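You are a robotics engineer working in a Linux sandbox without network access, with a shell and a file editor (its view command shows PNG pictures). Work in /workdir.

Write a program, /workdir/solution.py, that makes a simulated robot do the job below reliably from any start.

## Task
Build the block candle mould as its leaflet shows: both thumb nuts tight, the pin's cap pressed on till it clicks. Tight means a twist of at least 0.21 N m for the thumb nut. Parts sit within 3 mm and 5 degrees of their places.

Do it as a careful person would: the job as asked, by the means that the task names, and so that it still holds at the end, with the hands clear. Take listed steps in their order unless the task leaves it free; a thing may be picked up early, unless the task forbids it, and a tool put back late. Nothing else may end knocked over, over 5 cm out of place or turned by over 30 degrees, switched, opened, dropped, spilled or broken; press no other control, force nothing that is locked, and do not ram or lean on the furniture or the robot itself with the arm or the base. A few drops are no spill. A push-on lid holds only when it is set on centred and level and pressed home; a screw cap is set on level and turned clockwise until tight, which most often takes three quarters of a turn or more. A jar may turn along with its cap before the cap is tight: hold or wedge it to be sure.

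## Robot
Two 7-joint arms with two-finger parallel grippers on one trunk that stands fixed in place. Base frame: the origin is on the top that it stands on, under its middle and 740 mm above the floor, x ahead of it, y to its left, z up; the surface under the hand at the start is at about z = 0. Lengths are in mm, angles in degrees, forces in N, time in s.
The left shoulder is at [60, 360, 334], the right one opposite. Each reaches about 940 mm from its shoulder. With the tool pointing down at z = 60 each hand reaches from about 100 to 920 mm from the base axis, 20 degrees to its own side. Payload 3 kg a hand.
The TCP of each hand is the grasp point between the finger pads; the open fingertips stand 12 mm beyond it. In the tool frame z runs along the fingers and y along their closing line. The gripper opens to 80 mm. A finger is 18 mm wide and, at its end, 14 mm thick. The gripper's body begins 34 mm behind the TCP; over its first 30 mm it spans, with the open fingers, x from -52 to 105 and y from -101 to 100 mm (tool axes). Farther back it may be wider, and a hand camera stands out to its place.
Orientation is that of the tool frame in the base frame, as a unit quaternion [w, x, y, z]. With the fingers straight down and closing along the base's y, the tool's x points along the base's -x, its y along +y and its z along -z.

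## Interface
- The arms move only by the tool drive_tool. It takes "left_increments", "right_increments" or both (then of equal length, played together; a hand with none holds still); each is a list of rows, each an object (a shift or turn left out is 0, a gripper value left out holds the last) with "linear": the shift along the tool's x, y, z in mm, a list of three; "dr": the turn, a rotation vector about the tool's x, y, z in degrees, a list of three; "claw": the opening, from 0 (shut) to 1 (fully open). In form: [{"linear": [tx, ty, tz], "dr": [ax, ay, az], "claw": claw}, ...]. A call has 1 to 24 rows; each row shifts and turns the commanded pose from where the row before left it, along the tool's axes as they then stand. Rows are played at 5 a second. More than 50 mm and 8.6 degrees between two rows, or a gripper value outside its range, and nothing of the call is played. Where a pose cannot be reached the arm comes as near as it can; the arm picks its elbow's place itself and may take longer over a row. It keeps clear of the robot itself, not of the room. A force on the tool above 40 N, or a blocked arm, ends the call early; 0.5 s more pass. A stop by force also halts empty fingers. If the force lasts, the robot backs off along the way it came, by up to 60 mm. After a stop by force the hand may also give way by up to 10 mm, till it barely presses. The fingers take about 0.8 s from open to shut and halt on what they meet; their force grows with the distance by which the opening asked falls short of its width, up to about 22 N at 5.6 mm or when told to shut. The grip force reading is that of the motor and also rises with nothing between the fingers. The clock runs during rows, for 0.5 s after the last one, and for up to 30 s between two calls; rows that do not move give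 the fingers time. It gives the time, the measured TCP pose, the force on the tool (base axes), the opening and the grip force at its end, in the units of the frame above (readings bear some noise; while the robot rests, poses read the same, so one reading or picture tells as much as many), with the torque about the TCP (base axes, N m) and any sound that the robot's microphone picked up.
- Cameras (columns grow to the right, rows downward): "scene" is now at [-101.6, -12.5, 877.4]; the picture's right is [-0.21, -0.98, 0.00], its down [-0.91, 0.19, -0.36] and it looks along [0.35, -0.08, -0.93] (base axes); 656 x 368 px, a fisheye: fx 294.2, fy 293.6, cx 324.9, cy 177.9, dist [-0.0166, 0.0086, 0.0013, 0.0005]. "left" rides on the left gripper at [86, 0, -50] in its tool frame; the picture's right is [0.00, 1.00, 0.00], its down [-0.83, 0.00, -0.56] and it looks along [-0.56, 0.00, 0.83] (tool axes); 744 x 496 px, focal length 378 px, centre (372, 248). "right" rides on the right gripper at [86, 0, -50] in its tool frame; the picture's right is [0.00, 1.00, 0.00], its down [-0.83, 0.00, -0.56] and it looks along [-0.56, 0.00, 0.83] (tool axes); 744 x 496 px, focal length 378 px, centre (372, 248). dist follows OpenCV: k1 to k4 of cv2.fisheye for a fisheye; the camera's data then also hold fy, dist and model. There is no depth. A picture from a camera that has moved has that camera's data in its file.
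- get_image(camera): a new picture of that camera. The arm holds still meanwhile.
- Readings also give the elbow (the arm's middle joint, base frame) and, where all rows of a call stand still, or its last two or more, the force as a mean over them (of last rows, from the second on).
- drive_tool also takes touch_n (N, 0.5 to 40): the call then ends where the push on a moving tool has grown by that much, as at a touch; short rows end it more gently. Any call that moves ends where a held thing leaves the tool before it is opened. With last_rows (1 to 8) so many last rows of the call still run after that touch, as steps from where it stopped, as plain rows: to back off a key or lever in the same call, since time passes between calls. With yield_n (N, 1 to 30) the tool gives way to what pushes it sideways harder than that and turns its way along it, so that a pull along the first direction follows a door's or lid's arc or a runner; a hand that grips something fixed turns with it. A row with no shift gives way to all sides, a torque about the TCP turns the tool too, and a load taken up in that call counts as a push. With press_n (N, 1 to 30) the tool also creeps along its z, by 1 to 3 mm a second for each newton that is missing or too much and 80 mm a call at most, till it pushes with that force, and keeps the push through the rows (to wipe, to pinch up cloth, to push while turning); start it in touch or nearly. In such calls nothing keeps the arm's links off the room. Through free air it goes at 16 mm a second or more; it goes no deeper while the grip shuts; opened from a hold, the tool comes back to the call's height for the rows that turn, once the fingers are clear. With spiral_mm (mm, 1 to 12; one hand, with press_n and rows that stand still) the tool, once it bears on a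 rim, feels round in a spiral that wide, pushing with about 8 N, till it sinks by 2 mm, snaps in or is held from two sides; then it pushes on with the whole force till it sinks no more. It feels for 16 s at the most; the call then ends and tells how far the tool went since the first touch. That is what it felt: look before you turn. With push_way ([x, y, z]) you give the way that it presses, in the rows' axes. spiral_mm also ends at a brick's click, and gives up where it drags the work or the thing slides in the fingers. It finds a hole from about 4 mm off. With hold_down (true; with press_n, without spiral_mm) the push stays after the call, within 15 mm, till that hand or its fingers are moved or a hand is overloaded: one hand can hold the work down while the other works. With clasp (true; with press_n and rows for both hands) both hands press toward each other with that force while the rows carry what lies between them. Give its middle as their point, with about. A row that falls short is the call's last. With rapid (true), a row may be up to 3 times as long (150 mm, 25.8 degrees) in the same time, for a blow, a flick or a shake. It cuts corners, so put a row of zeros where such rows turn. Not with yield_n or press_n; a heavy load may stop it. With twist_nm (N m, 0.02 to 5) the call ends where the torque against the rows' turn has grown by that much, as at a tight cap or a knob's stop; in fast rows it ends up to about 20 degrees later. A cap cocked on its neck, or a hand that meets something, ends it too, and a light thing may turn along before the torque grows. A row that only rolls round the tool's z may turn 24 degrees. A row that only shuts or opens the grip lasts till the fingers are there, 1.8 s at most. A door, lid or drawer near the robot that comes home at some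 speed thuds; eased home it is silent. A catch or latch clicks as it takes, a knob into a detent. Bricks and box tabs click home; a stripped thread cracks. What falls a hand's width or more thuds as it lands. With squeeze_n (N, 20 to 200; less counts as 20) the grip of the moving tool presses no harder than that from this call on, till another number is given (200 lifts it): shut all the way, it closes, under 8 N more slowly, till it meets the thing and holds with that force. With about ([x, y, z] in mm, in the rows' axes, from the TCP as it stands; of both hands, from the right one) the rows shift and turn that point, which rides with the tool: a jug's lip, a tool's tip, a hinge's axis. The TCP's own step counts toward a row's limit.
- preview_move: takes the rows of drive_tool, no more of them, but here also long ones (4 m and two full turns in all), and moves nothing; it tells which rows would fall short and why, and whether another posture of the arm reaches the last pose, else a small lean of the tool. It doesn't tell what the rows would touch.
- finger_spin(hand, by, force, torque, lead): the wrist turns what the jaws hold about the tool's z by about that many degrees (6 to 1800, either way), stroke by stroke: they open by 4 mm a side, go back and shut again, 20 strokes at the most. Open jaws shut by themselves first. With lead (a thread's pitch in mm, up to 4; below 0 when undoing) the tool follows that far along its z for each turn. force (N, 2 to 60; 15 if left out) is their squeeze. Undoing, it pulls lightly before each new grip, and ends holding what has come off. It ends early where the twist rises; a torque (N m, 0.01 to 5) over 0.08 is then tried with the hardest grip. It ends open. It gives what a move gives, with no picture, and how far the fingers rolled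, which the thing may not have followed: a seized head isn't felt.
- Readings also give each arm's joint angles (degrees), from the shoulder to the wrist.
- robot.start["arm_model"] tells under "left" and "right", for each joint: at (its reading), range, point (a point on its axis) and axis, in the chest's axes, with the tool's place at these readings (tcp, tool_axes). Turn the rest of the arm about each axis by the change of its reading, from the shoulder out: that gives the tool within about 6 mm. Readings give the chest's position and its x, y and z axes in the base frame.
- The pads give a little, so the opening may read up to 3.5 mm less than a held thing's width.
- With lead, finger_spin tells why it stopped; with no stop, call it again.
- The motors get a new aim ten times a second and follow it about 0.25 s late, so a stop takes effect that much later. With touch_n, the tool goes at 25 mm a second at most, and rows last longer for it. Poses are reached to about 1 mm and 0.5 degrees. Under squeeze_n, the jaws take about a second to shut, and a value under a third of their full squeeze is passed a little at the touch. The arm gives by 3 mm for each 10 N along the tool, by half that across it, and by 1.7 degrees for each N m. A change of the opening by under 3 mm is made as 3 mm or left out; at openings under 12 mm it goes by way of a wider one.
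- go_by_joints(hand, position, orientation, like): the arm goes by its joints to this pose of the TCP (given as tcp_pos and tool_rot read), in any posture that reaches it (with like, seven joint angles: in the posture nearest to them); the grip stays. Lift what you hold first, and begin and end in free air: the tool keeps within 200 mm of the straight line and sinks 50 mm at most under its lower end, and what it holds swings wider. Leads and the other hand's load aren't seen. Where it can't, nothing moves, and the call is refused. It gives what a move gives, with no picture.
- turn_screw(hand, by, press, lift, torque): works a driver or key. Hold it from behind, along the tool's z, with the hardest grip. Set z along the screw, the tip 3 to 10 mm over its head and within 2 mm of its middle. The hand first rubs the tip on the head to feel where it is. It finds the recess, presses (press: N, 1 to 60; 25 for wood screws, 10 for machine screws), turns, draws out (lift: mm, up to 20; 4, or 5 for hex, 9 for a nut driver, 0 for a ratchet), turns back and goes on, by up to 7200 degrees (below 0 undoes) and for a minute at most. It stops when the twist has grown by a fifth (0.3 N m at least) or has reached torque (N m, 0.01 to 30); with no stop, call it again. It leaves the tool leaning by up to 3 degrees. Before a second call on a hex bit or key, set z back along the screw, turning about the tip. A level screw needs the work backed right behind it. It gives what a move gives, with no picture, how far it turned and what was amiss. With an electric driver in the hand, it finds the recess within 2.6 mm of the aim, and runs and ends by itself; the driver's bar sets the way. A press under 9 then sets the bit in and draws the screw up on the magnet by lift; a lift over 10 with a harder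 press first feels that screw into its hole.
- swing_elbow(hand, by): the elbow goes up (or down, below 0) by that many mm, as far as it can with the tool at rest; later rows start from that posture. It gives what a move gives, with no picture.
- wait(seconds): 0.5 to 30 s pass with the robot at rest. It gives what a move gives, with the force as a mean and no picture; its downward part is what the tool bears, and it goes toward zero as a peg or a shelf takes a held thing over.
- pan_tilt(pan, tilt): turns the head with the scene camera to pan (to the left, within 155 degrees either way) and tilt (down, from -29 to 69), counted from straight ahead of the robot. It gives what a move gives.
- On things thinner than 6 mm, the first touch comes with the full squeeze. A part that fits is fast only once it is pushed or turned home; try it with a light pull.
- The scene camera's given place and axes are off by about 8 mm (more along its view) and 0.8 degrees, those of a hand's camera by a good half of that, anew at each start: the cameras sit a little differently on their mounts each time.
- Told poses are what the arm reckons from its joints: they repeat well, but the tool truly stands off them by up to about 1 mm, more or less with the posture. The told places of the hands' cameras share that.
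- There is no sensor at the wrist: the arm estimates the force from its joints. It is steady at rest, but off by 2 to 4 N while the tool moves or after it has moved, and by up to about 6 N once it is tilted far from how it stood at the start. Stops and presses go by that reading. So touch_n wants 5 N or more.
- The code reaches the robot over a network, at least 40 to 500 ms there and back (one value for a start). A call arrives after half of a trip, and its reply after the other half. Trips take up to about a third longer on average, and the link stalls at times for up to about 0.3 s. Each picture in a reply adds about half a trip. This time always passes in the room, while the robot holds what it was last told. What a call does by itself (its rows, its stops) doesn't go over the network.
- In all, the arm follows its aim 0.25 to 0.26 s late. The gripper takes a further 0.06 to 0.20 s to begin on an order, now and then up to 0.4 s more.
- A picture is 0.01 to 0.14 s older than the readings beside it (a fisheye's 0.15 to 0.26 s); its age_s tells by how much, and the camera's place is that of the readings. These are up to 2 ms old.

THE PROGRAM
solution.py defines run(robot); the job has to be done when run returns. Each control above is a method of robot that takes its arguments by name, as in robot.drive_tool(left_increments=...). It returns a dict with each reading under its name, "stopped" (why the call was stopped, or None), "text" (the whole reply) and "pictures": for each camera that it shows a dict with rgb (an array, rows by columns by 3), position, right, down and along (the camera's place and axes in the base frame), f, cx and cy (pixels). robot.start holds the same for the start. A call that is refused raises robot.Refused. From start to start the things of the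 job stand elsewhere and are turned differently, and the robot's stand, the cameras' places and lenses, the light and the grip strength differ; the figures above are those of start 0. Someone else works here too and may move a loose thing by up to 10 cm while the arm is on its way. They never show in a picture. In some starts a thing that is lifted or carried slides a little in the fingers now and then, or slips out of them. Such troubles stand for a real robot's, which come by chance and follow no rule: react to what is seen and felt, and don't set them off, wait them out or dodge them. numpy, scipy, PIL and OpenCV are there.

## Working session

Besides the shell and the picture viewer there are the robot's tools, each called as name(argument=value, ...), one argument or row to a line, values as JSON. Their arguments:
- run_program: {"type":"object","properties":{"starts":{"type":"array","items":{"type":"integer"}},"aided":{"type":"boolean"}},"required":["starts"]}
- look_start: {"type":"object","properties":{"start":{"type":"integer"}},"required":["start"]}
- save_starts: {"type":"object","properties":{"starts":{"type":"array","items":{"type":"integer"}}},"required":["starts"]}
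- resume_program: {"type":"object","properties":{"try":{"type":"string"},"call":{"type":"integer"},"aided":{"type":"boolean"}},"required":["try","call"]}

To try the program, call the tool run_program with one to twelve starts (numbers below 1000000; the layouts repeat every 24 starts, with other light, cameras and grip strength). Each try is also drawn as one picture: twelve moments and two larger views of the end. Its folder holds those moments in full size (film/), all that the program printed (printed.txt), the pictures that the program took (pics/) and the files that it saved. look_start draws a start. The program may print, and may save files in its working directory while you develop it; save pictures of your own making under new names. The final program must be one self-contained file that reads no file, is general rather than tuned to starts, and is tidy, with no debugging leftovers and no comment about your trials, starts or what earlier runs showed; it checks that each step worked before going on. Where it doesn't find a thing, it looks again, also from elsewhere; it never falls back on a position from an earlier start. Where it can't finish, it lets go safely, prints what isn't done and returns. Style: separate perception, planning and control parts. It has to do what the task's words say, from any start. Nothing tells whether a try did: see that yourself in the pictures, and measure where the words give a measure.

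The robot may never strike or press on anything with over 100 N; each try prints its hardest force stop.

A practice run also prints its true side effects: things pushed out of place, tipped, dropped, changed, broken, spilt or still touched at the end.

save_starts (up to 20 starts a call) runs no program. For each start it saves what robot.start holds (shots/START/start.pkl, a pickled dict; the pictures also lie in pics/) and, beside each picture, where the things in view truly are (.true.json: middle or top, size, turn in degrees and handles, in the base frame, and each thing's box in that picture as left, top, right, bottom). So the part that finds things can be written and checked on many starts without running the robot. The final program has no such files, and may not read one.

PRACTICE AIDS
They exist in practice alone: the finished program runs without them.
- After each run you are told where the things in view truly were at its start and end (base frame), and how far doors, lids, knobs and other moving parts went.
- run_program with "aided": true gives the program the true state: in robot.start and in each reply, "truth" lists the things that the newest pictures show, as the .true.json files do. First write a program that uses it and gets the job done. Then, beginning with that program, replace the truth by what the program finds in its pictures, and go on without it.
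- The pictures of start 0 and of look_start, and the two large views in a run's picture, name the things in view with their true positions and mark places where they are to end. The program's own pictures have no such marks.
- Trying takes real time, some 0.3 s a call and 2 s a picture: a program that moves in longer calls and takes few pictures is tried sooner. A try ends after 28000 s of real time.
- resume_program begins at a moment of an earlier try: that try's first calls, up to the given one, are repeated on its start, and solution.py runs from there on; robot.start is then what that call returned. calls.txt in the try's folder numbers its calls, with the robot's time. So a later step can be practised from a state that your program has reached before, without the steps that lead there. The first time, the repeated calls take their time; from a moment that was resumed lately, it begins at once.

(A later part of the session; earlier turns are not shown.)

```bash
cd /workdir; cat src/00*.py 2>/dev/null; cat src/10_geometry.py src/20_kit.py
```

```text
"""Builds the block candle mould as its leaflet shows.

The file has five parts: geometry, the kit, perception, planning and control, and then the job.
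Lengths are in mm and angles in degrees; poses are 4 x 4 matrices in the robot's base frame.
"""
import itertools
from dataclasses import dataclass, field

import cv2
import numpy as np
from scipy.optimize import least_squares
from scipy.spatial import cKDTree
from scipy.spatial.transform import Rotation


class Trouble(Exception):
    """A step did not work; the text says what was seen or felt."""


# ================================================================================================
# Geometry
# ================================================================================================

def shift(x=0.0, y=0.0, z=0.0):
    pose = np.eye(4)
    pose[:3, 3] = x, y, z
    return pose


def turn(x=0.0, y=0.0, z=0.0):
    """The turn about the rotation vector (x, y, z)."""
    pose = np.eye(4)
    pose[:3, :3] = cv2.Rodrigues(np.radians([float(x), float(y), float(z)]))[0]
    return pose


def upright(x, y, z=0.0, yaw=0.0):
    return shift(x, y, z) @ turn(z=yaw)


def nudge(step):
    """The pose of six numbers: a shift, then a rotation vector."""
    return shift(*step[:3]) @ turn(*step[3:6])


def as_step(pose):
    return np.r_[pose[:3, 3], Rotation.from_matrix(pose[:3, :3]).as_rotvec(degrees=True)]


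def inverse(pose):
    return np.linalg.inv(pose)


def between(start, end, length, angle=8.0):
    """Poses in equal steps on the straight way from one pose to another, without the first."""
    step = as_step(inverse(start) @ end)
    count = int(np.ceil(max(np.linalg.norm(step[:3]) / length, np.linalg.norm(step[3:]) / angle, 1e-6)))
    return [start @ nudge(step * (k + 1) / count) for k in range(count)]


def carry(pose, points):
    return np.asarray(points, float) @ pose[:3, :3].T + pose[:3, 3]


def yaw_of(pose):
    return float(np.degrees(np.arctan2(pose[1, 0], pose[0, 0])))


def tilt_of(pose):
    return float(np.degrees(np.arccos(np.clip(pose[2, 2], -1, 1))))


def levelled(pose):
    return upright(*pose[:3, 3], yaw_of(pose))


def apart(first, second):
    """The level distance between two poses."""
    return float(np.linalg.norm(first[:2, 3] - second[:2, 3]))


def unit(vectors):
    return vectors / np.maximum(np.linalg.norm(vectors, axis=-1, keepdims=True), 1e-9)


def box(x, y, z):
    """A box from its three (low, high) spans; a single number is a half width."""
    return np.array([(-span, span) if np.isscalar(span) else span for span in (x, y, z)], float).T


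def drum(radius, span, x=0.0):
    """Boxes that about fill an upright cylinder from within."""
    halves = [radius * np.array([np.cos(angle), np.sin(angle)])
              for angle in np.radians([45] if radius < 4 else [17, 45, 73])]
    return [box((x - along, x + along), across, span) for along, across in halves]


def box_distance(points, boxes):
    """Signed distances of points (..., 3) from each of the boxes: (..., number of boxes)."""
    boxes = np.asarray(boxes)
    out = np.maximum(boxes[:, 0] - points[..., None, :], points[..., None, :] - boxes[:, 1])
    return np.linalg.norm(np.maximum(out, 0), axis=-1) + np.minimum(out.max(axis=-1), 0)


def box_skin(solid, spacing):
    """Points on the faces of a box."""
    axes = [np.linspace(low, high, int(np.ceil((high - low) / spacing)) + 1) for low, high in solid.T]
    grid = np.stack(np.meshgrid(*axes), -1).reshape(-1, 3)
    return grid[((grid == solid[0]) | (grid == solid[1])).any(axis=1)]


def rectangle(half_x, half_y, x=0.0, y=0.0):
    return np.array([[-1, -1], [1, -1], [1, 1], [-1, 1]]) * [half_x, half_y] + [x, y]


def ring(radius, sides, x=0.0, y=0.0):
    angles = np.arange(sides) * 2 * np.pi / sides
    return np.c_[x + radius * np.cos(angles), y + radius * np.sin(angles)]


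FINGERS_DOWN = np.diag([-1.0, 1.0, -1.0, 1.0])


# ================================================================================================
# The kit
# ================================================================================================

class Shape:
    """The edges that a camera can see of a thing, and boxes that fill it."""

    def __init__(self, spacing, *solids):
        self.spacing = spacing
        self.solids = np.array(solids)
        self.skin = np.concatenate([box_skin(solid, max(5.0, spacing)) for solid in solids])
        self.corners = np.concatenate([box_skin(solid, 999) for solid in solids])
        self.edges = np.zeros((0, 4, 3))  # a point, the edge's way, and the normals of its two faces
        self.rods = []

    def line(self, start, end, face, other_face):
        start, way = np.array(start, float), np.subtract(end, start)
        count = max(1, round(np.linalg.norm(way) / self.spacing) - 1)
        samples = [[start + way * (k + 1) / (count + 1), unit(way), face, other_face]
                   for k in range(count)]
        self.edges = np.concatenate([self.edges, samples])
        return self

    def rim(self, outline, z, up=1, hole=False):
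        """The border of a face that looks up or down; outlines run anticlockwise."""
        for start, end in zip(outline, np.roll(outline, -1, axis=0)):
            side = [0, 0, up] if hole else np.cross([*unit(end - start), 0], [0, 0, 1])
            self.line([*start, z], [*end, z], [0, 0, up], side)
        return self

    def prism(self, outline, low, high):
        ways = np.c_[unit(np.roll(outline, -1, axis=0) - outline), np.zeros(len(outline))]
        for corner, before, after in zip(outline, np.roll(ways, 1, axis=0), ways):
            if np.cross(before, after)[2] > 0:
                self.line([*corner, low], [*corner, high], *np.cross([before, after], [0, 0, 1]))
        return self.rim(outline, high).rim(outline, low, up=-1)

    def bore(self, outline, low, high):
        return self.rim(outline, high, hole=True).rim(outline, low, up=-1, hole=True)

    def brow(self, outline, z):
        """A rounded upper border, which shows only on the far side."""
        for start, end in zip(outline, np.roll(outline, -1, axis=0)):
            inward = np.cross([0, 0, 1], [*unit(end - start), 0]) + [0, 0, 0.15]
            self.line([*start, z], [*end, z], inward, inward)
        return self

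    def rod(self, radius, low, high, x=0.0):
        self.rods.append((radius, low, high, x))
        return self

    def seen_from(self, eye):
        """Points on the edges that face an eye, and the edges' ways there."""
        facing = np.einsum('nk,nfk->nf', unit(eye - self.edges[:, 0]), self.edges[:, 2:]).max(axis=1)
        seen = [self.edges[facing > 0.12, :2]]
        for radius, low, high, x in self.rods:
            off = eye[:2] - [x, 0]
            if np.linalg.norm(off) > 2 * radius:
                heights = np.linspace(low, high, round((high - low) / self.spacing) + 2)[1:-1]
                for side in (1, -1):
                    angle = np.arctan2(off[1], off[0]) + side * np.arccos(radius / np.linalg.norm(off))
                    seen.append([[[x + radius * np.cos(angle), radius * np.sin(angle), z], [0, 0, 1]]
                                 for z in heights])
        return np.concatenate(seen).transpose(1, 0, 2)


def level_spots(outline, z):
    return np.c_[outline, np.full(len(outline), z)]


def axis_spots(low, high):
    return np.outer(np.linspace(low, high, 6), [0, 0, 1])


BASE_TOP, STUD_X, STUD_TIP, SOCKET_AT, POST_TOP, PIN_TIP = 22.0, 78.0, 138.0, 36.0, 107.5, 146.0
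SOCKETS = rectangle(SOCKET_AT, SOCKET_AT)


def base_shape():
    studs = [solid for x in (-STUD_X, STUD_X)
             for solid in drum(6, (BASE_TOP, POST_TOP), x) + drum(3, (POST_TOP, STUD_TIP), x)]
    shape = Shape(3.0, box(95, 56, (0, BASE_TOP)), *studs).prism(rectangle(95, 56), 0, BASE_TOP)
    shape.rim(rectangle(24, 24), BASE_TOP, hole=True)
    for x, y in SOCKETS:
        shape.rim(rectangle(9.5, 9.5, x, y), BASE_TOP, hole=True)
    for x in (-STUD_X, STUD_X):
        shape.rod(6, BASE_TOP, POST_TOP, x).rod(3, POST_TOP + 2, STUD_TIP - 2, x)
    return shape


def post_shape():
    side = np.array([(-9, -9), (-2.5, -9), (-2.5, -5), (2.5, -5), (2.5, -9)])
    outline = np.concatenate([side @ turn(z=90 * k)[:2, :2].T for k in range(4)])
    ribs = [box(x, y, (0, 100)) for x in ((-9, -2.5), (2.5, 9)) for y in ((-9, -2.5), (2.5, 9))]
    shape = Shape(5.0, box(5, 5, (0, 100)), *ribs).prism(outline, 0, 100)
    shape.spacing = 1.3
    return shape.rim(outline, 100).rim(outline, 0, up=-1)


def wall_shape():
    shape = Shape(4.0, box(30.5, 2, (0, 86))).prism(rectangle(30.5, 2), 0, 86)
    shape.spacing = 1.0
    for x in (-30.5, 30.5):
        for z, up in ((0, -1), (86, 1)):
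            shape.line([x, -2, z], [x, 2, z], [0, 0, up], [np.sign(x), 0, 0])
    return shape


def frame_shape():
    half = np.array([(-47, -47), (47, -47), (47, -13), (90, -13), (90, 13), (47, 13)])
    rails = [box(*spans, (0, 10)) for rail in ((-47, -29), (29, 47))
             for spans in ((47, rail), (rail, 47))]
    shape = Shape(3.0, *rails, box((47, 90), 13, (0, 10)), box((-90, -47), 13, (0, 10)))
    shape.prism(np.r_[half, -half], 0, 10).prism(rectangle(29, 29)[::-1], 0, 10)
    return shape.bore(ring(3.75, 12, STUD_X), 0, 10).bore(ring(3.75, 12, -STUD_X), 0, 10)


def bar_shape():
    shape = Shape(3.0, box(90, 9, (0, 8))).prism(rectangle(90, 9), 0, 8).bore(ring(3.3, 12), 0, 8)
    return shape.bore(ring(3.75, 12, STUD_X), 0, 8).bore(ring(3.75, 12, -STUD_X), 0, 8)


def rack_shape():
    shape = Shape(5.0, box(73.3, 126.2, (0, 18))).prism(rectangle(73.3, 126.2), 0, 18)
    for x, y in rectangle(25, 25, -26.5, 78.5):
        shape.rim(rectangle(10, 10, x, y), 18, hole=True)
    return shape.rim(ring(11.4, 24, 50.4, 78.5), 18, hole=True)


@dataclass(eq=False)
class Hold:
    """A way to hold a part: the tool's pose in the part's frame, and the width between the fingers."""
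    pose: np.ndarray
    width: float
    cost: float = 0.0


def holds(width, floor, places, yaws, pitches=(0, 12, -12, 25, -25, 38, -38, 50)):
    """Holds whose fingertips reach down to a floor, at places (x, y) of the part turned by yaws."""
    found = []
    for (rank, (x, y)), yaw, pitch in itertools.product(enumerate(places), yaws, pitches):
        lean = np.radians(abs(pitch))
        at = turn(z=yaw) @ shift(x, y, floor + 12 * np.cos(lean) + 9 * np.sin(lean))
        found.append(Hold(at @ FINGERS_DOWN @ turn(y=pitch), width, abs(pitch) / 12 + 0.3 * rank))
    return found


@dataclass(eq=False)
class Kind:
    """One sort of thing. Its frame has the origin under its middle and z up, as it is built in."""
    name: str
    shape: Shape
    paint: str
    spots: np.ndarray  # points inside it, where a camera sees its paint
    period: float = 180.0  # the turn about z after which it looks the same
    rests: tuple = (np.eye(4),)  # the ways it can lie on the table
    holds: list = field(default_factory=list)

    @property
    def twins(self):
        """The turns that leave it looking the same."""
        return [turn(z=yaw) for yaw in np.arange(0, 360, self.period or 22.5)]


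BASE = Kind('base', base_shape(), 'metal', level_spots(np.r_[[(0, 0)], rectangle(88, 49)], 18))
RACK = Kind('rack', rack_shape(), 'wood', period=360.0,
            spots=level_spots(np.r_[[(30, 0)], rectangle(45, 118, 20), rectangle(18, 40, 45)], 16))
LEAFLET = Kind('leaflet', Shape(12.0, box(210, (0, 4), (0, 297))).prism(rectangle(210, 2, 0, 2), 0, 297),
               'paper', np.array([(x, 2, 6) for x in (0, -200, -100, 100, 200)]), 360.0, (turn(x=-27),))
PAD = Kind('pad', Shape(2.0, box(23, 23, (0, 14))).prism(rectangle(23, 23), 0, 14)
           .rim(ring(11, 24), 14, hole=True), 'pink', level_spots(ring(17, 8), 12), 90.0)
PIN = Kind('pin', Shape(3.0, *drum(2, (0, 118)), *drum(10, (0, 5))).rod(2, 6, 117)
           .rim(ring(10, 24), 5).rim(ring(10, 24), 0, up=-1).brow(ring(1.9, 16), 117.7), 'metal', axis_spots(5, 110), 0.0)
POST = Kind('post', post_shape(), 'metal', axis_spots(25, 95), 90.0)
WALL_SPOTS = np.array([(x, 0, z) for z in (50, 80) for x in (0, -20, 20)])
FLUTED_WALL = Kind('fluted wall', wall_shape(), 'teal', WALL_SPOTS)
SMOOTH_WALL = Kind('smooth wall', wall_shape(), 'amber', WALL_SPOTS)
FRAME = Kind('frame', frame_shape(), 'black',
             level_spots(np.r_[ring(38, 4), rectangle(38, 38), [(62, 0), (-62, 0)]], 8),
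             rests=(shift(z=12),))
BAR = Kind('bar', bar_shape(), 'red', level_spots([(x, 0) for x in (12, -12, 45, -45, 66, -66)], 6),
           rests=(shift(z=12),))
NUT = Kind('nut', Shape(2.0, *drum(13.8, (3, 13))).rim(ring(13.8, 36), 13).rod(13.8, 3, 13)
           .rim(ring(13.8, 36), 3, up=-1).rim(ring(3.25, 12), 13, hole=True),
           'brass', level_spots(ring(8.5, 6), 11), 0.0)
CAP = Kind('cap', Shape(1.5, *drum(9, (0, 14))).rim(ring(9, 36), 0, up=-1).rod(9, 0, 12)
           .brow(ring(8.5, 36), 14.2), 'black', level_spots(np.r_[[(0, 0)], ring(4, 5)], 8), 0.0)

HALVES, QUARTERS, ALL_ROUND = (0, 180), (0, 90, 180, 270), np.arange(0, 360, 22.5)
PAD.holds = holds(46, 4.5, [(0, 0), (-15, 0), (15, 0)], QUARTERS, (0, 15, -15, 30, -30, -38, 50))
PIN.holds = holds(4, 98, [(0, 0)], ALL_ROUND)
POST.holds = holds(18, 77, [(0, 0)], QUARTERS)
FLUTED_WALL.holds = SMOOTH_WALL.holds = holds(4, 70, [(0, 0), (-14.5, 0), (14.5, 0)], HALVES)
FRAME.holds = holds(18, 1, [(17, 38), (17, -38), (-17, 38), (-17, -38)], HALVES) + holds(
    26, 1, [(60, 0), (-60, 0)], HALVES)
BAR.holds = holds(18, 1, [(-14, 0), (14, 0), (-45, 0), (45, 0)], HALVES)
NUT.holds = holds(27.5, 2.5, [(0, 0)], ALL_ROUND)
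CAP.holds = holds(18, 2, [(0, 0)], ALL_ROUND)


@dataclass(eq=False)
class Seat:
    """Where a part belongs on another, and through what depth it is guided on its way down."""
    kind: Kind
    place: np.ndarray
    depth: float
    on: object = None
    drops: tuple = (0,)  # the heights above its place at which it may be let go
    lean: float = 90.0  # how far the hand may lean there
    guides: list = field(default_factory=list)  # the seats of the parts whose tops lead it in
    part: object = None  # what sits in it

    @property
    def pose(self):
        return self.place if self.on is None else self.on.pose @ self.place

    @property
    def mouth(self):
        """Its pose, moved as far as the tops of its guides stand off their own places."""
        if not self.guides:
            return self.pose
        tops = [[0, 0, guide.kind.shape.corners[:, 2].max()] for guide in self.guides]
        due = np.array([carry(guide.pose, top) for guide, top in zip(self.guides, tops)])[:, :2] @ [1, 1j]
        seen = np.array([carry(guide.part.pose, top) for guide, top in zip(self.guides, tops)])[:, :2] @ [1, 1j]
        off = (seen - due).mean()
        yaw = np.angle((seen[-1] - seen[0]) * np.conj(due[-1] - due[0]), deg=True) if len(due) > 1 else 0
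        return shift(off.real, off.imag) @ self.pose @ turn(z=yaw)

    def takes(self, hold):
        return tilt_of(hold.pose @ FINGERS_DOWN) <= self.lean


def leaflet_steps(base):
    """The seats of the leaflet's steps 2 to 9, in their order."""
    pad = Seat(PAD, shift(z=19), 3, base)
    pin = Seat(PIN, shift(z=28), 5, base, guides=[pad])
    posts = [Seat(POST, shift(x, y, 7.5), 14.5, base) for x, y in SOCKETS]
    walls = [Seat(kind, turn(z=90 * k) @ shift(0, -SOCKET_AT, BASE_TOP), POST_TOP - BASE_TOP, base,
                  drops=(0, 6, 13, 20), guides=[posts[k], posts[(k + 1) % 4]])
             for kind, k in ((FLUTED_WALL, 1), (FLUTED_WALL, 3), (SMOOTH_WALL, 0), (SMOOTH_WALL, 2))]
    return [pad, pin, *posts, *walls, Seat(FRAME, shift(z=108), 30, base), Seat(BAR, shift(z=118), 20, base),
            *(Seat(NUT, shift(x, 0, 126), 12, base, lean=6) for x in (-STUD_X, STUD_X)),
            Seat(CAP, shift(z=135), 11, base, guides=[pin])]


def rack_slots(rack):
    """The rack's slots; either kind of wall may stand in those of the walls."""
    return [Seat(PIN, shift(50.4, 78.5, 5), 13, rack),
            *(Seat(POST, shift(x, y, 5), 13, rack) for x, y in rectangle(25, 25, -26.5, 78.5)),
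            *(Seat(kind, shift(-26.5, 3.5 - 38 * k, 5), 13, rack)
              for k in range(4) for kind in (FLUTED_WALL, SMOOTH_WALL))]


@dataclass(eq=False)
class Thing:
    """A thing in the room. Its place is counted from what it stands on, and moves with that."""
    kind: Kind
    place: np.ndarray
    on: object = None

    @property
    def pose(self):
        return self.place if self.on is None else self.on.pose @ self.place

    def put(self, pose, on=None):
        self.place, self.on = pose if on is None else inverse(on.pose) @ pose, on


def hand_solids(opening):
    """Boxes that fill the gripper and its camera, in the tool frame; the first six are the fingers."""
    fingers = [box(half, np.sort(side * (opening / 2 + np.array(out))), span) for side in (1, -1)
               for half, out, span in ((9, (0, 14), (-10, 12)), (10.5, (0, 21), (-22, -10)),
                                       (10.5, (0, 27), (-35, -22)))]
    return np.array([*fingers, box(22, 101, (-103, -34)), box((-52, -22), 16, (-76, -38)),
                     box((76, 117), 14, (-80, -41)), box((22, 100), 14, (-103, -66)),
                     box(45, 45, (-170, -100))])
```

```bash
cd /workdir; cat src/30_perception.py src/40_arm_model.py
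```

```text
# ================================================================================================
# Perception
# ================================================================================================

# Spans of hue (degrees), saturation, and brightness as a share of the picture's median.
PAINTS = {
    'metal': ((0, 360), (0, 0.3), (0.25, 9)), 'paper': ((0, 360), (0, 0.35), (0.5, 9)),
    'black': ((0, 360), (0, 0.45), (0, 0.7)), 'wood': ((18, 48), (0.2, 0.75), (0.3, 9)),
    'pink': ((305, 368), (0.12, 0.6), (0.5, 9)), 'red': ((345, 378), (0.4, 1), (0.3, 9)),
    'brass': ((25, 62), (0.5, 1), (0.3, 9)), 'teal': ((140, 215), (0.12, 1), (0.15, 9)),
    'amber': ((20, 55), (0.2, 0.9), (0.25, 9)),
}
LYING = (4, 4, 0.7, 0.3, 0.3, 4)  # how far a first guess at a thing on the table may be off
UNSEEN = 0.35  # what an edge counts for where a picture can't show it


@dataclass
class Sighting:
    pose: np.ndarray
    support: float  # the share of the edge points in view that lie on an edge of the picture
    points: int


class View:
    """One picture of a hand camera, with the pose of the tool and the camera's place on it."""

    def __init__(self, picture, tool, mount, opening):
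        self.rgb = picture['rgb'].astype(np.float32)
        self.focal, self.centre = picture['f'], np.array([picture['cx'], picture['cy']]) - 0.5
        self.tool, self.mount, self.opening = tool, mount, opening
        self._maps = {}

    @property
    def camera(self):
        return self.tool @ self.mount

    @property
    def eye(self):
        return self.camera[:3, 3]

    def pixels(self, points):
        local = (points - self.eye) @ self.camera[:3, :3]
        return local[..., :2] / np.maximum(local[..., 2:], 1e-3) * self.focal + self.centre

    def cells(self, points):
        """Rows and columns of points; those outside the picture fall on its border."""
        at = np.clip(self.pixels(points) + 0.5, 0, np.array(self.rgb.shape[1::-1]) - 1).astype(int)
        return at[..., 1], at[..., 0]

    def _kept(self, key, make):
        if key not in self._maps:
            self._maps[key] = make()
        return self._maps[key]

    @property
    def blind(self):
        """The picture's border, and where it shows the fingers."""
        def make():
            mask = np.ones(self.rgb.shape[:2], np.uint8)
            mask[6:-6, 6:-6] = 0
            for finger in hand_solids(self.opening)[:6]:
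                corners = self.pixels(carry(self.tool, box_skin(finger, 99)))
                cv2.fillConvexPoly(mask, cv2.convexHull(corners.round().astype(np.int32)), 1)
            return cv2.dilate(mask, np.ones((5, 5), np.uint8)) > 0
        return self._kept('blind', make)

    def painted(self, paint):
        """1 where the picture shows a paint, 0 where it doesn't, a half where it is blind or dazzled."""
        def make():
            hue, saturation, value = cv2.split(cv2.cvtColor(cv2.blur(self.rgb, (3, 3)), cv2.COLOR_RGB2HSV))
            hues, *spans = PAINTS[paint]
            mask = (hue - hues[0]) % 360 <= hues[1] - hues[0]
            for levels, (low, high) in zip((saturation, value / np.median(value[~self.blind])), spans):
                mask &= (levels >= low) & (levels <= high)
            glare = (value > 235) & ~mask
            return np.where(self.blind | glare, 0.5, mask).astype(np.float32)
        return self._kept(paint, make)

    def edge_maps(self, spread):
        """For eight ways of an edge: how clear an edge of that way lies within so many pixels."""
        def make():
            smooth = cv2.GaussianBlur(self.rgb, (0, 0), 0.8)
            gx, gy = (cv2.Sobel(smooth, -1, *order, scale=1 / 8) for order in ((1, 0), (0, 1)))
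            rises = [np.linalg.norm(gy * np.float32(np.cos(way)) - gx * np.float32(np.sin(way)), axis=2)
                     for way in np.arange(8) * np.pi / 8]
            disc = cv2.getStructuringElement(cv2.MORPH_ELLIPSE, (2 * spread + 1,) * 2)
            maps = []
            for k in range(8):
                clear = np.clip((rises[k] - 1.5 * rises[k - 4] - 1) / 8, 0, 1)
                clear = cv2.blur(cv2.dilate(clear, disc), (spread | 1, spread | 1))
                maps.append(np.where(self.blind, UNSEEN, clear))
            return np.array(maps, np.float32)
        return self._kept(spread, make)

    def sees(self, points, blockers):
        """Which points are in the picture and behind none of the (pose, boxes) blockers."""
        seen = ~self.blind[self.cells(points)]
        for pose, solids in blockers:
            starts = carry(inverse(pose), points)[:, None]
            ways = unit(carry(inverse(pose), self.eye) - starts) + 1e-9
            low, high = (solids[:, 0] + 0.3 - starts) / ways, (solids[:, 1] - 0.3 - starts) / ways
            enter, leave = np.minimum(low, high).max(axis=2), np.maximum(low, high).min(axis=2)
            near = np.linalg.norm(self.eye - points, axis=1)[:, None]
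            seen &= ~((enter > 0.5) & (enter < leave) & (enter < near)).any(axis=1)
        return seen

    def edge_offsets(self, at, across, reach):
        """How far across, in pixels, the picture's edge lies from each point, and if there is one."""
        steps = np.arange(-reach - 1, reach + 1.01, 0.5)
        beside = np.array([-1, 0, 1])[:, None] * (across[:, None, None, ::-1] * [1, -1])
        grid = at[:, None, None] + steps[:, None, None] * across[:, None, None] + beside
        samples = cv2.remap(self.rgb, grid.reshape(len(at), -1, 2).astype(np.float32), None, cv2.INTER_CUBIC)
        profile = samples.reshape(len(at), len(steps), 3, 3).mean(axis=2)
        rise = np.linalg.norm(profile[:, 2:] - profile[:, :-2], axis=2)
        before, here, after, steps = rise[:, :-2], rise[:, 1:-1], rise[:, 2:], steps[2:-2]
        merit = here * (here >= before) * (here >= after) * np.exp(-0.5 * (steps / reach) ** 2)
        best = np.arange(len(at)), merit.argmax(axis=1)
        bend = np.minimum(before - 2 * here + after, -1e-6)[best]
        return steps[best[1]] + np.clip(0.25 * (before - after)[best] / bend, -0.25, 0.25), merit[best] > 6

    def outline(self, shape, pose, blockers):
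        """The edge points of a shape that this picture should show, and the edges' ways."""
        points, ways = shape.seen_from(carry(inverse(pose), self.eye))
        seen = self.sees(carry(pose, points), [*blockers, (pose, shape.solids)])
        return points[seen], ways[seen]


def fit(views, shape, start, pivot, slack, blockers=(), reaches=(4, 3, 2, 1.5, 1.5)):
    """Draws a pose onto the pictures' edges. Slack is how far it may be off, in the pivot's axes."""
    def placed(step):
        return pivot @ nudge(step) @ inverse(pivot) @ start

    step, stiffness = np.zeros(6), 1 / np.square(slack)
    for reach in reaches:
        pose, rows = placed(step), [np.zeros((0, 8))]
        for view in views:
            points, ways = view.outline(shape, pose, blockers)
            if len(points):
                at = view.pixels(carry(pose, points))
                across = unit(view.pixels(carry(pose, points + 0.1 * ways)) - at)[:, ::-1] * [1, -1]
                slopes = [((view.pixels(carry(placed(step + small), points)) - at) * across).sum(axis=1)
                          for small in np.eye(6) * 0.01]
                rows.append(np.c_[np.transpose(slopes) / 0.01, np.transpose(view.edge_offsets(at, across, reach))])
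        rows = np.concatenate(rows)
        slopes, offsets, found, change = rows[:, :6], rows[:, 6], rows[:, 7] > 0, np.zeros(6)
        for _ in range(5):
            weights = found / (1 + ((offsets - slopes @ change) / max(0.35, reach / 4)) ** 2)
            change = np.linalg.solve(slopes.T * weights @ slopes + np.diag(stiffness),
                                     slopes.T * weights @ offsets - stiffness * step)
        step = step + change
    on_edge = found & (np.abs(offsets - slopes @ change) < 0.8)
    return Sighting(placed(step), on_edge.sum() / max(len(rows), 1), len(rows))


def edge_merit(view, shape, pose, shifts, grain, blockers):
    """How well a shape's edges lie on the picture's when it is moved by each of some close shifts."""
    middle = shift(*shifts.mean(axis=0)) @ pose
    facing = len(shape.seen_from(carry(inverse(middle), view.eye))[0])
    points, ways = view.outline(shape, middle, blockers)
    if not len(points):
        return np.full(len(shifts), UNSEEN)
    some = np.linspace(0, len(points) - 1, min(len(points), 110)).astype(int)
    way = view.pixels(carry(middle, (points + ways)[some])) - view.pixels(carry(middle, points[some]))
    bins = np.round(np.arctan2(way[:, 1], way[:, 0]) * 8 / np.pi).astype(int) % 8
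    spread = int(np.clip(0.7 * grain * view.focal / np.linalg.norm(view.eye - middle[:3, 3]), 1, 6))
    merit = view.edge_maps(spread)[(bins, *view.cells(carry(pose, points[some]) + shifts[:, None]))]
    return UNSEEN + (merit.mean(axis=1) - UNSEEN) * len(points) / facing


def paint_merit(views, kind, pose, shifts=np.zeros((1, 3))):
    """The share of a thing's spots that show its paint, when it is moved by each of the shifts."""
    points = carry(pose, kind.spots) + shifts[:, None]
    return np.mean([view.painted(kind.paint)[view.cells(points)].mean(axis=1) for view in views], axis=0)


def likely_poses(views, shape, trials, grain, blockers):
    """Trials are pairs of a pose and shifts for it. Gives the best of every patch, best first."""
    best = {}
    for pose, shifts in trials:
        patches = (shifts[:, :2] + 25) // 50 @ [1, 1000]
        for patch in np.unique(patches):
            near = shifts[patches == patch]
            merit = np.mean([edge_merit(view, shape, pose, near, grain, blockers) for view in views], axis=0)
            if merit.max() > best.get(patch, (-1,))[0]:
                best[patch] = merit.max(), shift(*near[merit.argmax()]) @ pose
    return [pose for _, pose in sorted(best.values(), key=lambda pair: -pair[0])]


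def lattice(step, *halves):
    """Points a step apart in a box around the origin."""
    axes = [np.arange(-(half // step), half // step + 1) * step for half in halves]
    return np.stack(np.meshgrid(*axes, indexing='ij'), -1).reshape(-1, len(halves)).astype(float)


def track(views, shape, pose, slack, blockers, pivot=None):
    """Finds a shape about where it should be: tries poses within twice the slack, then fits the best."""
    pivot = pose if pivot is None else pivot
    corners = carry(inverse(pivot) @ pose, shape.corners)
    levers = np.radians([np.linalg.norm(np.delete(corners, axis, 1), axis=1).max() for axis in range(3)])
    spans = 2 * np.r_[slack[:3], levers * slack[3:]]
    grain = max(2.5 * np.linalg.norm(views[-1].eye - pose[:3, 3]) / views[-1].focal, spans.max() / 6.1)
    shifts, trials = lattice(grain, *spans[:3]) @ pivot[:3, :3].T, []
    for swing in lattice(grain, *spans[3:]):
        turned = pivot @ turn(*swing / levers) @ inverse(pivot) @ pose
        merit = np.mean([edge_merit(view, shape, turned, shifts, grain, blockers) for view in views], axis=0)
        merit -= 0.02 * (np.linalg.norm(shifts, axis=1) + np.linalg.norm(swing)) / spans.max()
        trials.append((merit.max(), shift(*shifts[merit.argmax()]) @ turned))
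    starts = [pose, *(start for _, start in sorted(trials, key=lambda trial: -trial[0])[:2])]
    return max((fit(views, shape, start, pivot, slack, blockers, (6, 4, 3, 2, 1.5, 1.5)) for start in starts),
               key=lambda seen: seen.support)


def true_mount(views, shape, poses):
    """The camera's place on the tool that lets a shape's poses in several pictures agree best."""
    marks = [view.outline(shape, pose, ())[0][::5] for view, pose in zip(views, poses)]
    seen = [view.pixels(carry(pose, points)) for view, pose, points in zip(views, poses, marks)]

    def misses(steps):
        mount, pose, rows = views[0].mount @ nudge(steps[:6]), poses[0] @ nudge(steps[6:]), []
        for view, points, pixels in zip(views, marks, seen):
            local = carry(inverse(view.tool @ mount) @ pose, points)
            rows.append((local[:, :2] / local[:, 2:] * view.focal + view.centre - pixels).ravel())
        return np.concatenate([*rows, steps[:6] / [5, 5, 5, 0.5, 0.5, 0.5]])

    steps = least_squares(misses, np.zeros(12), loss='soft_l1', f_scale=0.5).x
    return views[0].mount @ nudge(steps[:6]), float(np.sqrt(np.mean(misses(steps) ** 2)))


class Table:
    """Where pictures from above show the table top bare, and where something covers it."""
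    GRAIN, CORNER, CELLS = 3.0, np.array([-90.0, -870.0]), (250, 460)

    def __init__(self, views):
        self.views = views
        grid = np.dstack([np.indices(self.CELLS).transpose(1, 2, 0) * self.GRAIN + self.CORNER,
                          np.zeros(self.CELLS)])
        before_robot = (np.abs(grid[..., :2] - [280, -80]) < [200, 380]).all(axis=2)
        bare = np.zeros(self.CELLS, np.uint8)
        for view in views:
            cells = view.cells(grid)
            tint = np.log(cv2.blur(view.rgb, (3, 3))[cells] + 1) @ [[-0.5, 0.5], [1, 0], [-0.5, -0.5]]
            seen = ~view.blind[cells]
            sample = tint[seen & before_robot]
            green, warm = np.median(sample[sample[:, 0] > np.percentile(sample[:, 0], 45)], axis=0)
            bare |= seen & (np.abs(tint - [1.3 * green, warm]) < [0.78 * green, 0.07]).all(axis=2)
        _, labels, stats, _ = cv2.connectedComponentsWithStats(cv2.morphologyEx(bare, cv2.MORPH_OPEN, np.ones((3, 3))))
        bare = np.uint8((labels > 0) & (stats[labels, cv2.CC_STAT_AREA] > 1000))
        top = cv2.fillConvexPoly(np.zeros_like(bare), cv2.convexHull(cv2.findNonZero(bare)), 1)
        self.points, self.covered = grid[top > 0], grid[top > bare]
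        self._room = cv2.distanceTransform(bare, cv2.DIST_L2, 5) * self.GRAIN

    def room(self, points):
        """How far the table is bare around each point."""
        cells = np.clip((points[..., :2] - self.CORNER) / self.GRAIN + 0.5, 0, np.subtract(self.CELLS, 1)).astype(int)
        return self._room[cells[..., 0], cells[..., 1]]

    def find(self, kind, blockers, where=None, yaws=None):
        """Sightings of a kind that lies by itself on the table, best first."""
        grain = self.GRAIN * (2 if np.ptp(kind.shape.corners, axis=0).max() > 150 else 1)
        where, trials = self.covered if where is None else where, []
        where = where[((where[:, :2] - self.CORNER) % grain == 0).all(axis=1)]
        for rest in kind.rests:
            rest = shift(*-carry(rest, kind.spots[0])[:2]) @ rest
            outline = carry(rest, kind.shape.skin)[:, :2]
            step = np.degrees(1.5 * grain / np.linalg.norm(outline, axis=1).max())
            low, high = yaws or (0, kind.period if abs(rest[2, 2]) > 0.99 else 360)
            for yaw in np.arange(low, max(high, low + 1), step):
                pose, shifts = turn(z=yaw) @ rest, where
                for spot in carry(pose, kind.spots):
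                    shifts = shifts[self.room(shifts + spot) <= 2 * self.GRAIN]
                shifts = shifts[self._apartness(kind, pose, shifts) >= 0.3]
                trials.append((pose, shifts[paint_merit(self.views, kind, pose, shifts) >= 0.45]))
        found = []
        for pose in likely_poses(self.views, kind.shape, trials, grain, blockers)[:8]:
            seen = fit(self.views, kind.shape, pose, shift(*pose[:3, 3]), LYING, blockers)
            seen.support *= min(1, seen.points / 30) * (1 + paint_merit(self.views, kind, seen.pose)[0]) / 2
            seen.support *= min(1, 0.5 + self._apartness(kind, seen.pose)[0])
            found.append(seen)
        return sorted(found, key=lambda seen: -seen.support)

    def _apartness(self, kind, pose, shifts=np.zeros((1, 3))):
        """The share of a band around a thing in which the table is bare."""
        corners = carry(pose, kind.shape.corners)[:, :2].astype(np.float32)
        middle, size, angle = cv2.minAreaRect(corners)
        band = cv2.boxPoints((middle, np.add(size, 18), angle))
        sides = np.roll(band, -1, axis=0) - band
        band = np.concatenate([corner + np.outer(np.arange(0.5, count) / count, side) for corner, side in zip(band, sides)
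                               for count in [round(16 * np.linalg.norm(side) / np.linalg.norm(sides, axis=1).sum())]])
        return (self.room(band + shifts[:, None, :2]) > 0).mean(axis=1)


# ================================================================================================
# Planning
# ================================================================================================

class ArmModel:
    """Kinematics and rough bulk of one arm. A posture is a row of seven joint readings."""

    # Per joint: the twist and the side step from the joint before, then the step along the axis.
    LINKS = [turn(x=twist) @ shift(aside, 0, along) for twist, aside, along in (
        (0, 0, 0), (-90, 0, 0), (90, 0, 316), (90, 82.5, 0), (-90, -82.5, 384), (90, 0, 0), (90, 88, 207))]
    ZERO = np.array([0, 0, 0, 0, 0, 180, 180.0])
    # Balls (x, y, z, radius) that fill the pedestal and each link; the last link is the tool.
    BALLS = (
        ((0, 0, -295, 76), (-75, 0, -295, 72), (0, 0, -225, 68)),
        ((0, 0, -160, 58), (0, -20, -100, 58), (0, -45, -50, 58), (0, -68, 0, 60)),
        ((0, 0, 68, 60), (0, -50, 45, 58), (0, -100, 20, 58), (0, -160, 0, 58)),
        ((0, 0, -90, 56), (40, 30, -35, 56), (82.5, 55, 0, 56)),
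        ((0, 0, 55, 56), (-40, 35, 30, 56), (-82.5, 95, 0, 56)),
        ((0, 0, -230, 56), (0, 45, -180, 44), (0, 75, -125, 34), (0, 85, -65, 34), (0, 75, 0, 52)),
        ((0, 0, 0, 50), (45, 0, 0, 48), (88, 35, 0, 46), (88, -15, 0, 46)),
        ((0, 0, -130, 46), (0, 60, -125, 28), (97, 0, -60, 20), (55, 0, -80, 12), (-38, 0, -57, 22),
         *((0, y, z, 24) for y in (-82, -41, 0, 41, 82) for z in (-54, -88)),
         (0, -48, -5, 18), (0, 48, -5, 18)),
    )
    LINK_OF = np.concatenate([[k] * len(balls) for k, balls in enumerate(BALLS)])
    RADII = np.array([ball[3] for balls in BALLS for ball in balls], float)
    MAST = np.array([(-30, 0, 30, 58), (15, 0, 95, 34), (-30, 0, 95, 34),
                     *((-45 - 0.09 * z, 0, 110 + z, 26) for z in range(0, 700, 35)),
                     (-130, 0, 880, 90)], float)

    def __init__(self, told, chest):
        self.shoulder = np.array(told['point'][0]) + chest
        self.limits = np.array(told['range'], float)
        side = np.sign(told['axis'][0][2])
        self.sense = np.array([side, 1, side, -1, side, -1, side])

    @classmethod
    def _link(cls, k, angles):
        spin = np.zeros(np.shape(angles) + (4, 4))
        spin[..., 0, 0] = spin[..., 1, 1] = np.cos(angles)
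        spin[..., 1, 0] = np.sin(angles)
        spin[..., 0, 1] = -spin[..., 1, 0]
        spin[..., 2, 2] = spin[..., 3, 3] = 1
        return cls.LINKS[k] @ spin

    def frames(self, postures):
        """The frames of the pedestal and the seven links, for rows of postures."""
        angles = np.radians(np.atleast_2d(postures) * self.sense + self.ZERO)
        frames = [np.broadcast_to(shift(*self.shoulder), (len(angles), 4, 4))]
        for k in range(7):
            frames.append(frames[-1] @ self._link(k, angles[:, k]))
        return frames

    def balls(self, postures):
        return np.concatenate([(frame @ np.c_[np.array(balls)[:, :3], np.ones(len(balls))].T)[:, :3]
                               for frame, balls in zip(self.frames(postures), self.BALLS)],
                              axis=2).transpose(0, 2, 1)

    def postures(self, pose, spacing=2.5):
        """The postures within the joint limits that reach a pose, for a sweep of the last joint."""
        last = np.radians(np.arange(*self.limits[6], spacing) * self.sense[6] + self.ZERO[6])
        wrist = pose @ inverse(self._link(6, last))
        seen = (inverse(wrist) @ np.r_[self.shoulder, 1])[:, :3]
        upper, lower = np.hypot(316, 82.5), np.hypot(384, 82.5)
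        with np.errstate(invalid='ignore', divide='ignore'):
            bend = np.arccos(((seen ** 2).sum(1) - upper ** 2 - lower ** 2) / (2 * upper * lower))
            elbow = -bend - np.arctan2(82.5, 316) - np.arctan2(82.5, 384)
            along = inverse(self._link(3, np.nan_to_num(elbow)) @ self._link(4, 0.0)) @ [0, 0, -316, 1]
            roll = np.arcsin(seen[:, 2] / along[:, 0])
        found = []
        for fifth in (roll, np.pi - roll):
            sixth = (np.arctan2(along[:, 2], along[:, 0] * np.cos(fifth))
                     - np.arctan2(seen[:, 1], seen[:, 0]))
            forearm = self._link(3, elbow) @ self._link(4, fifth) @ self._link(5, sixth)
            ball = wrist[:, :3, :3] @ forearm[:, :3, :3].transpose(0, 2, 1)
            for sign in (1, -1):
                found.append(np.c_[np.arctan2(sign * ball[:, 1, 2], sign * ball[:, 0, 2]),
                                   sign * np.arccos(np.clip(ball[:, 2, 2], -1, 1)),
                                   np.arctan2(sign * ball[:, 2, 1], -sign * ball[:, 2, 0]),
                                   elbow, fifth, sixth, last])
        middle = self.limits.mean(axis=1)
        found = (np.degrees(np.concatenate(found)) - self.ZERO) * self.sense
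        found = (found - middle + 180) % 360 - 180 + middle
        return found[self.slack(found).min(axis=1) >= 0]

    def jacobians(self, postures):
        """The tool's poses, and how they move with each joint: mm per radian, and radians times 200."""
        frames = np.stack(self.frames(postures)[1:], axis=1)
        axes = frames[..., :3, 2] * self.sense[:, None]
        moves = np.cross(axes, frames[:, -1:, :3, 3] - frames[..., :3, 3])
        return frames[:, -1], np.concatenate([moves, 200 * axes], axis=2).transpose(0, 2, 1)

    def follow(self, postures, poses):
        """The postures that lead through close poses with the least motion; not a number where none does."""
        chain = []
        for pose in poses:
            for _ in range(2):
                now, jacobians = self.jacobians(np.nan_to_num(postures))
                spin = pose[:3, :3] @ now[:, :3, :3].transpose(0, 2, 1)
                error = np.c_[pose[:3, 3] - now[:, :3, 3], 100 * (spin - spin.transpose(0, 2, 1))[:, [2, 0, 1], [1, 2, 0]]]
                across = jacobians.transpose(0, 2, 1)
                change = across @ np.linalg.solve(jacobians @ across + np.eye(6), error[..., None])
                postures = postures + np.degrees(change[..., 0])
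            postures = np.where(np.abs(error).max(axis=1, keepdims=True) < 5, postures, np.nan)
            chain.append(postures)
        return np.array(chain)

    def slack(self, postures):
        """How far each joint is from its nearer limit."""
        return np.minimum(postures - self.limits[:, 0], self.limits[:, 1] - postures)

    @staticmethod
    def _gap(centres, radii, others, other_radii):
        spans = np.linalg.norm(centres[:, :, None] - others[:, None], axis=-1)
        return (spans - radii[:, None] - other_radii).min(axis=(1, 2))

    def own_gap(self, balls):
        """The least gap between the far links and the arm's own near links or the mast."""
        hand, near, moving = self.LINK_OF >= 6, self.LINK_OF <= 2, self.LINK_OF >= 3
        forearm, foot = self.LINK_OF == 5, self.LINK_OF <= 1
        return np.min([
            self._gap(balls[:, hand], self.RADII[hand], balls[:, near], self.RADII[near]),
            self._gap(balls[:, forearm], self.RADII[forearm], balls[:, foot], self.RADII[foot]),
            self._gap(balls[:, moving], self.RADII[moving], self.MAST[None, :, :3], self.MAST[:, 3])],
            axis=0)

    def gap_to_arm(self, balls, other):
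        return self._gap(balls, self.RADII, other, self.RADII)
```

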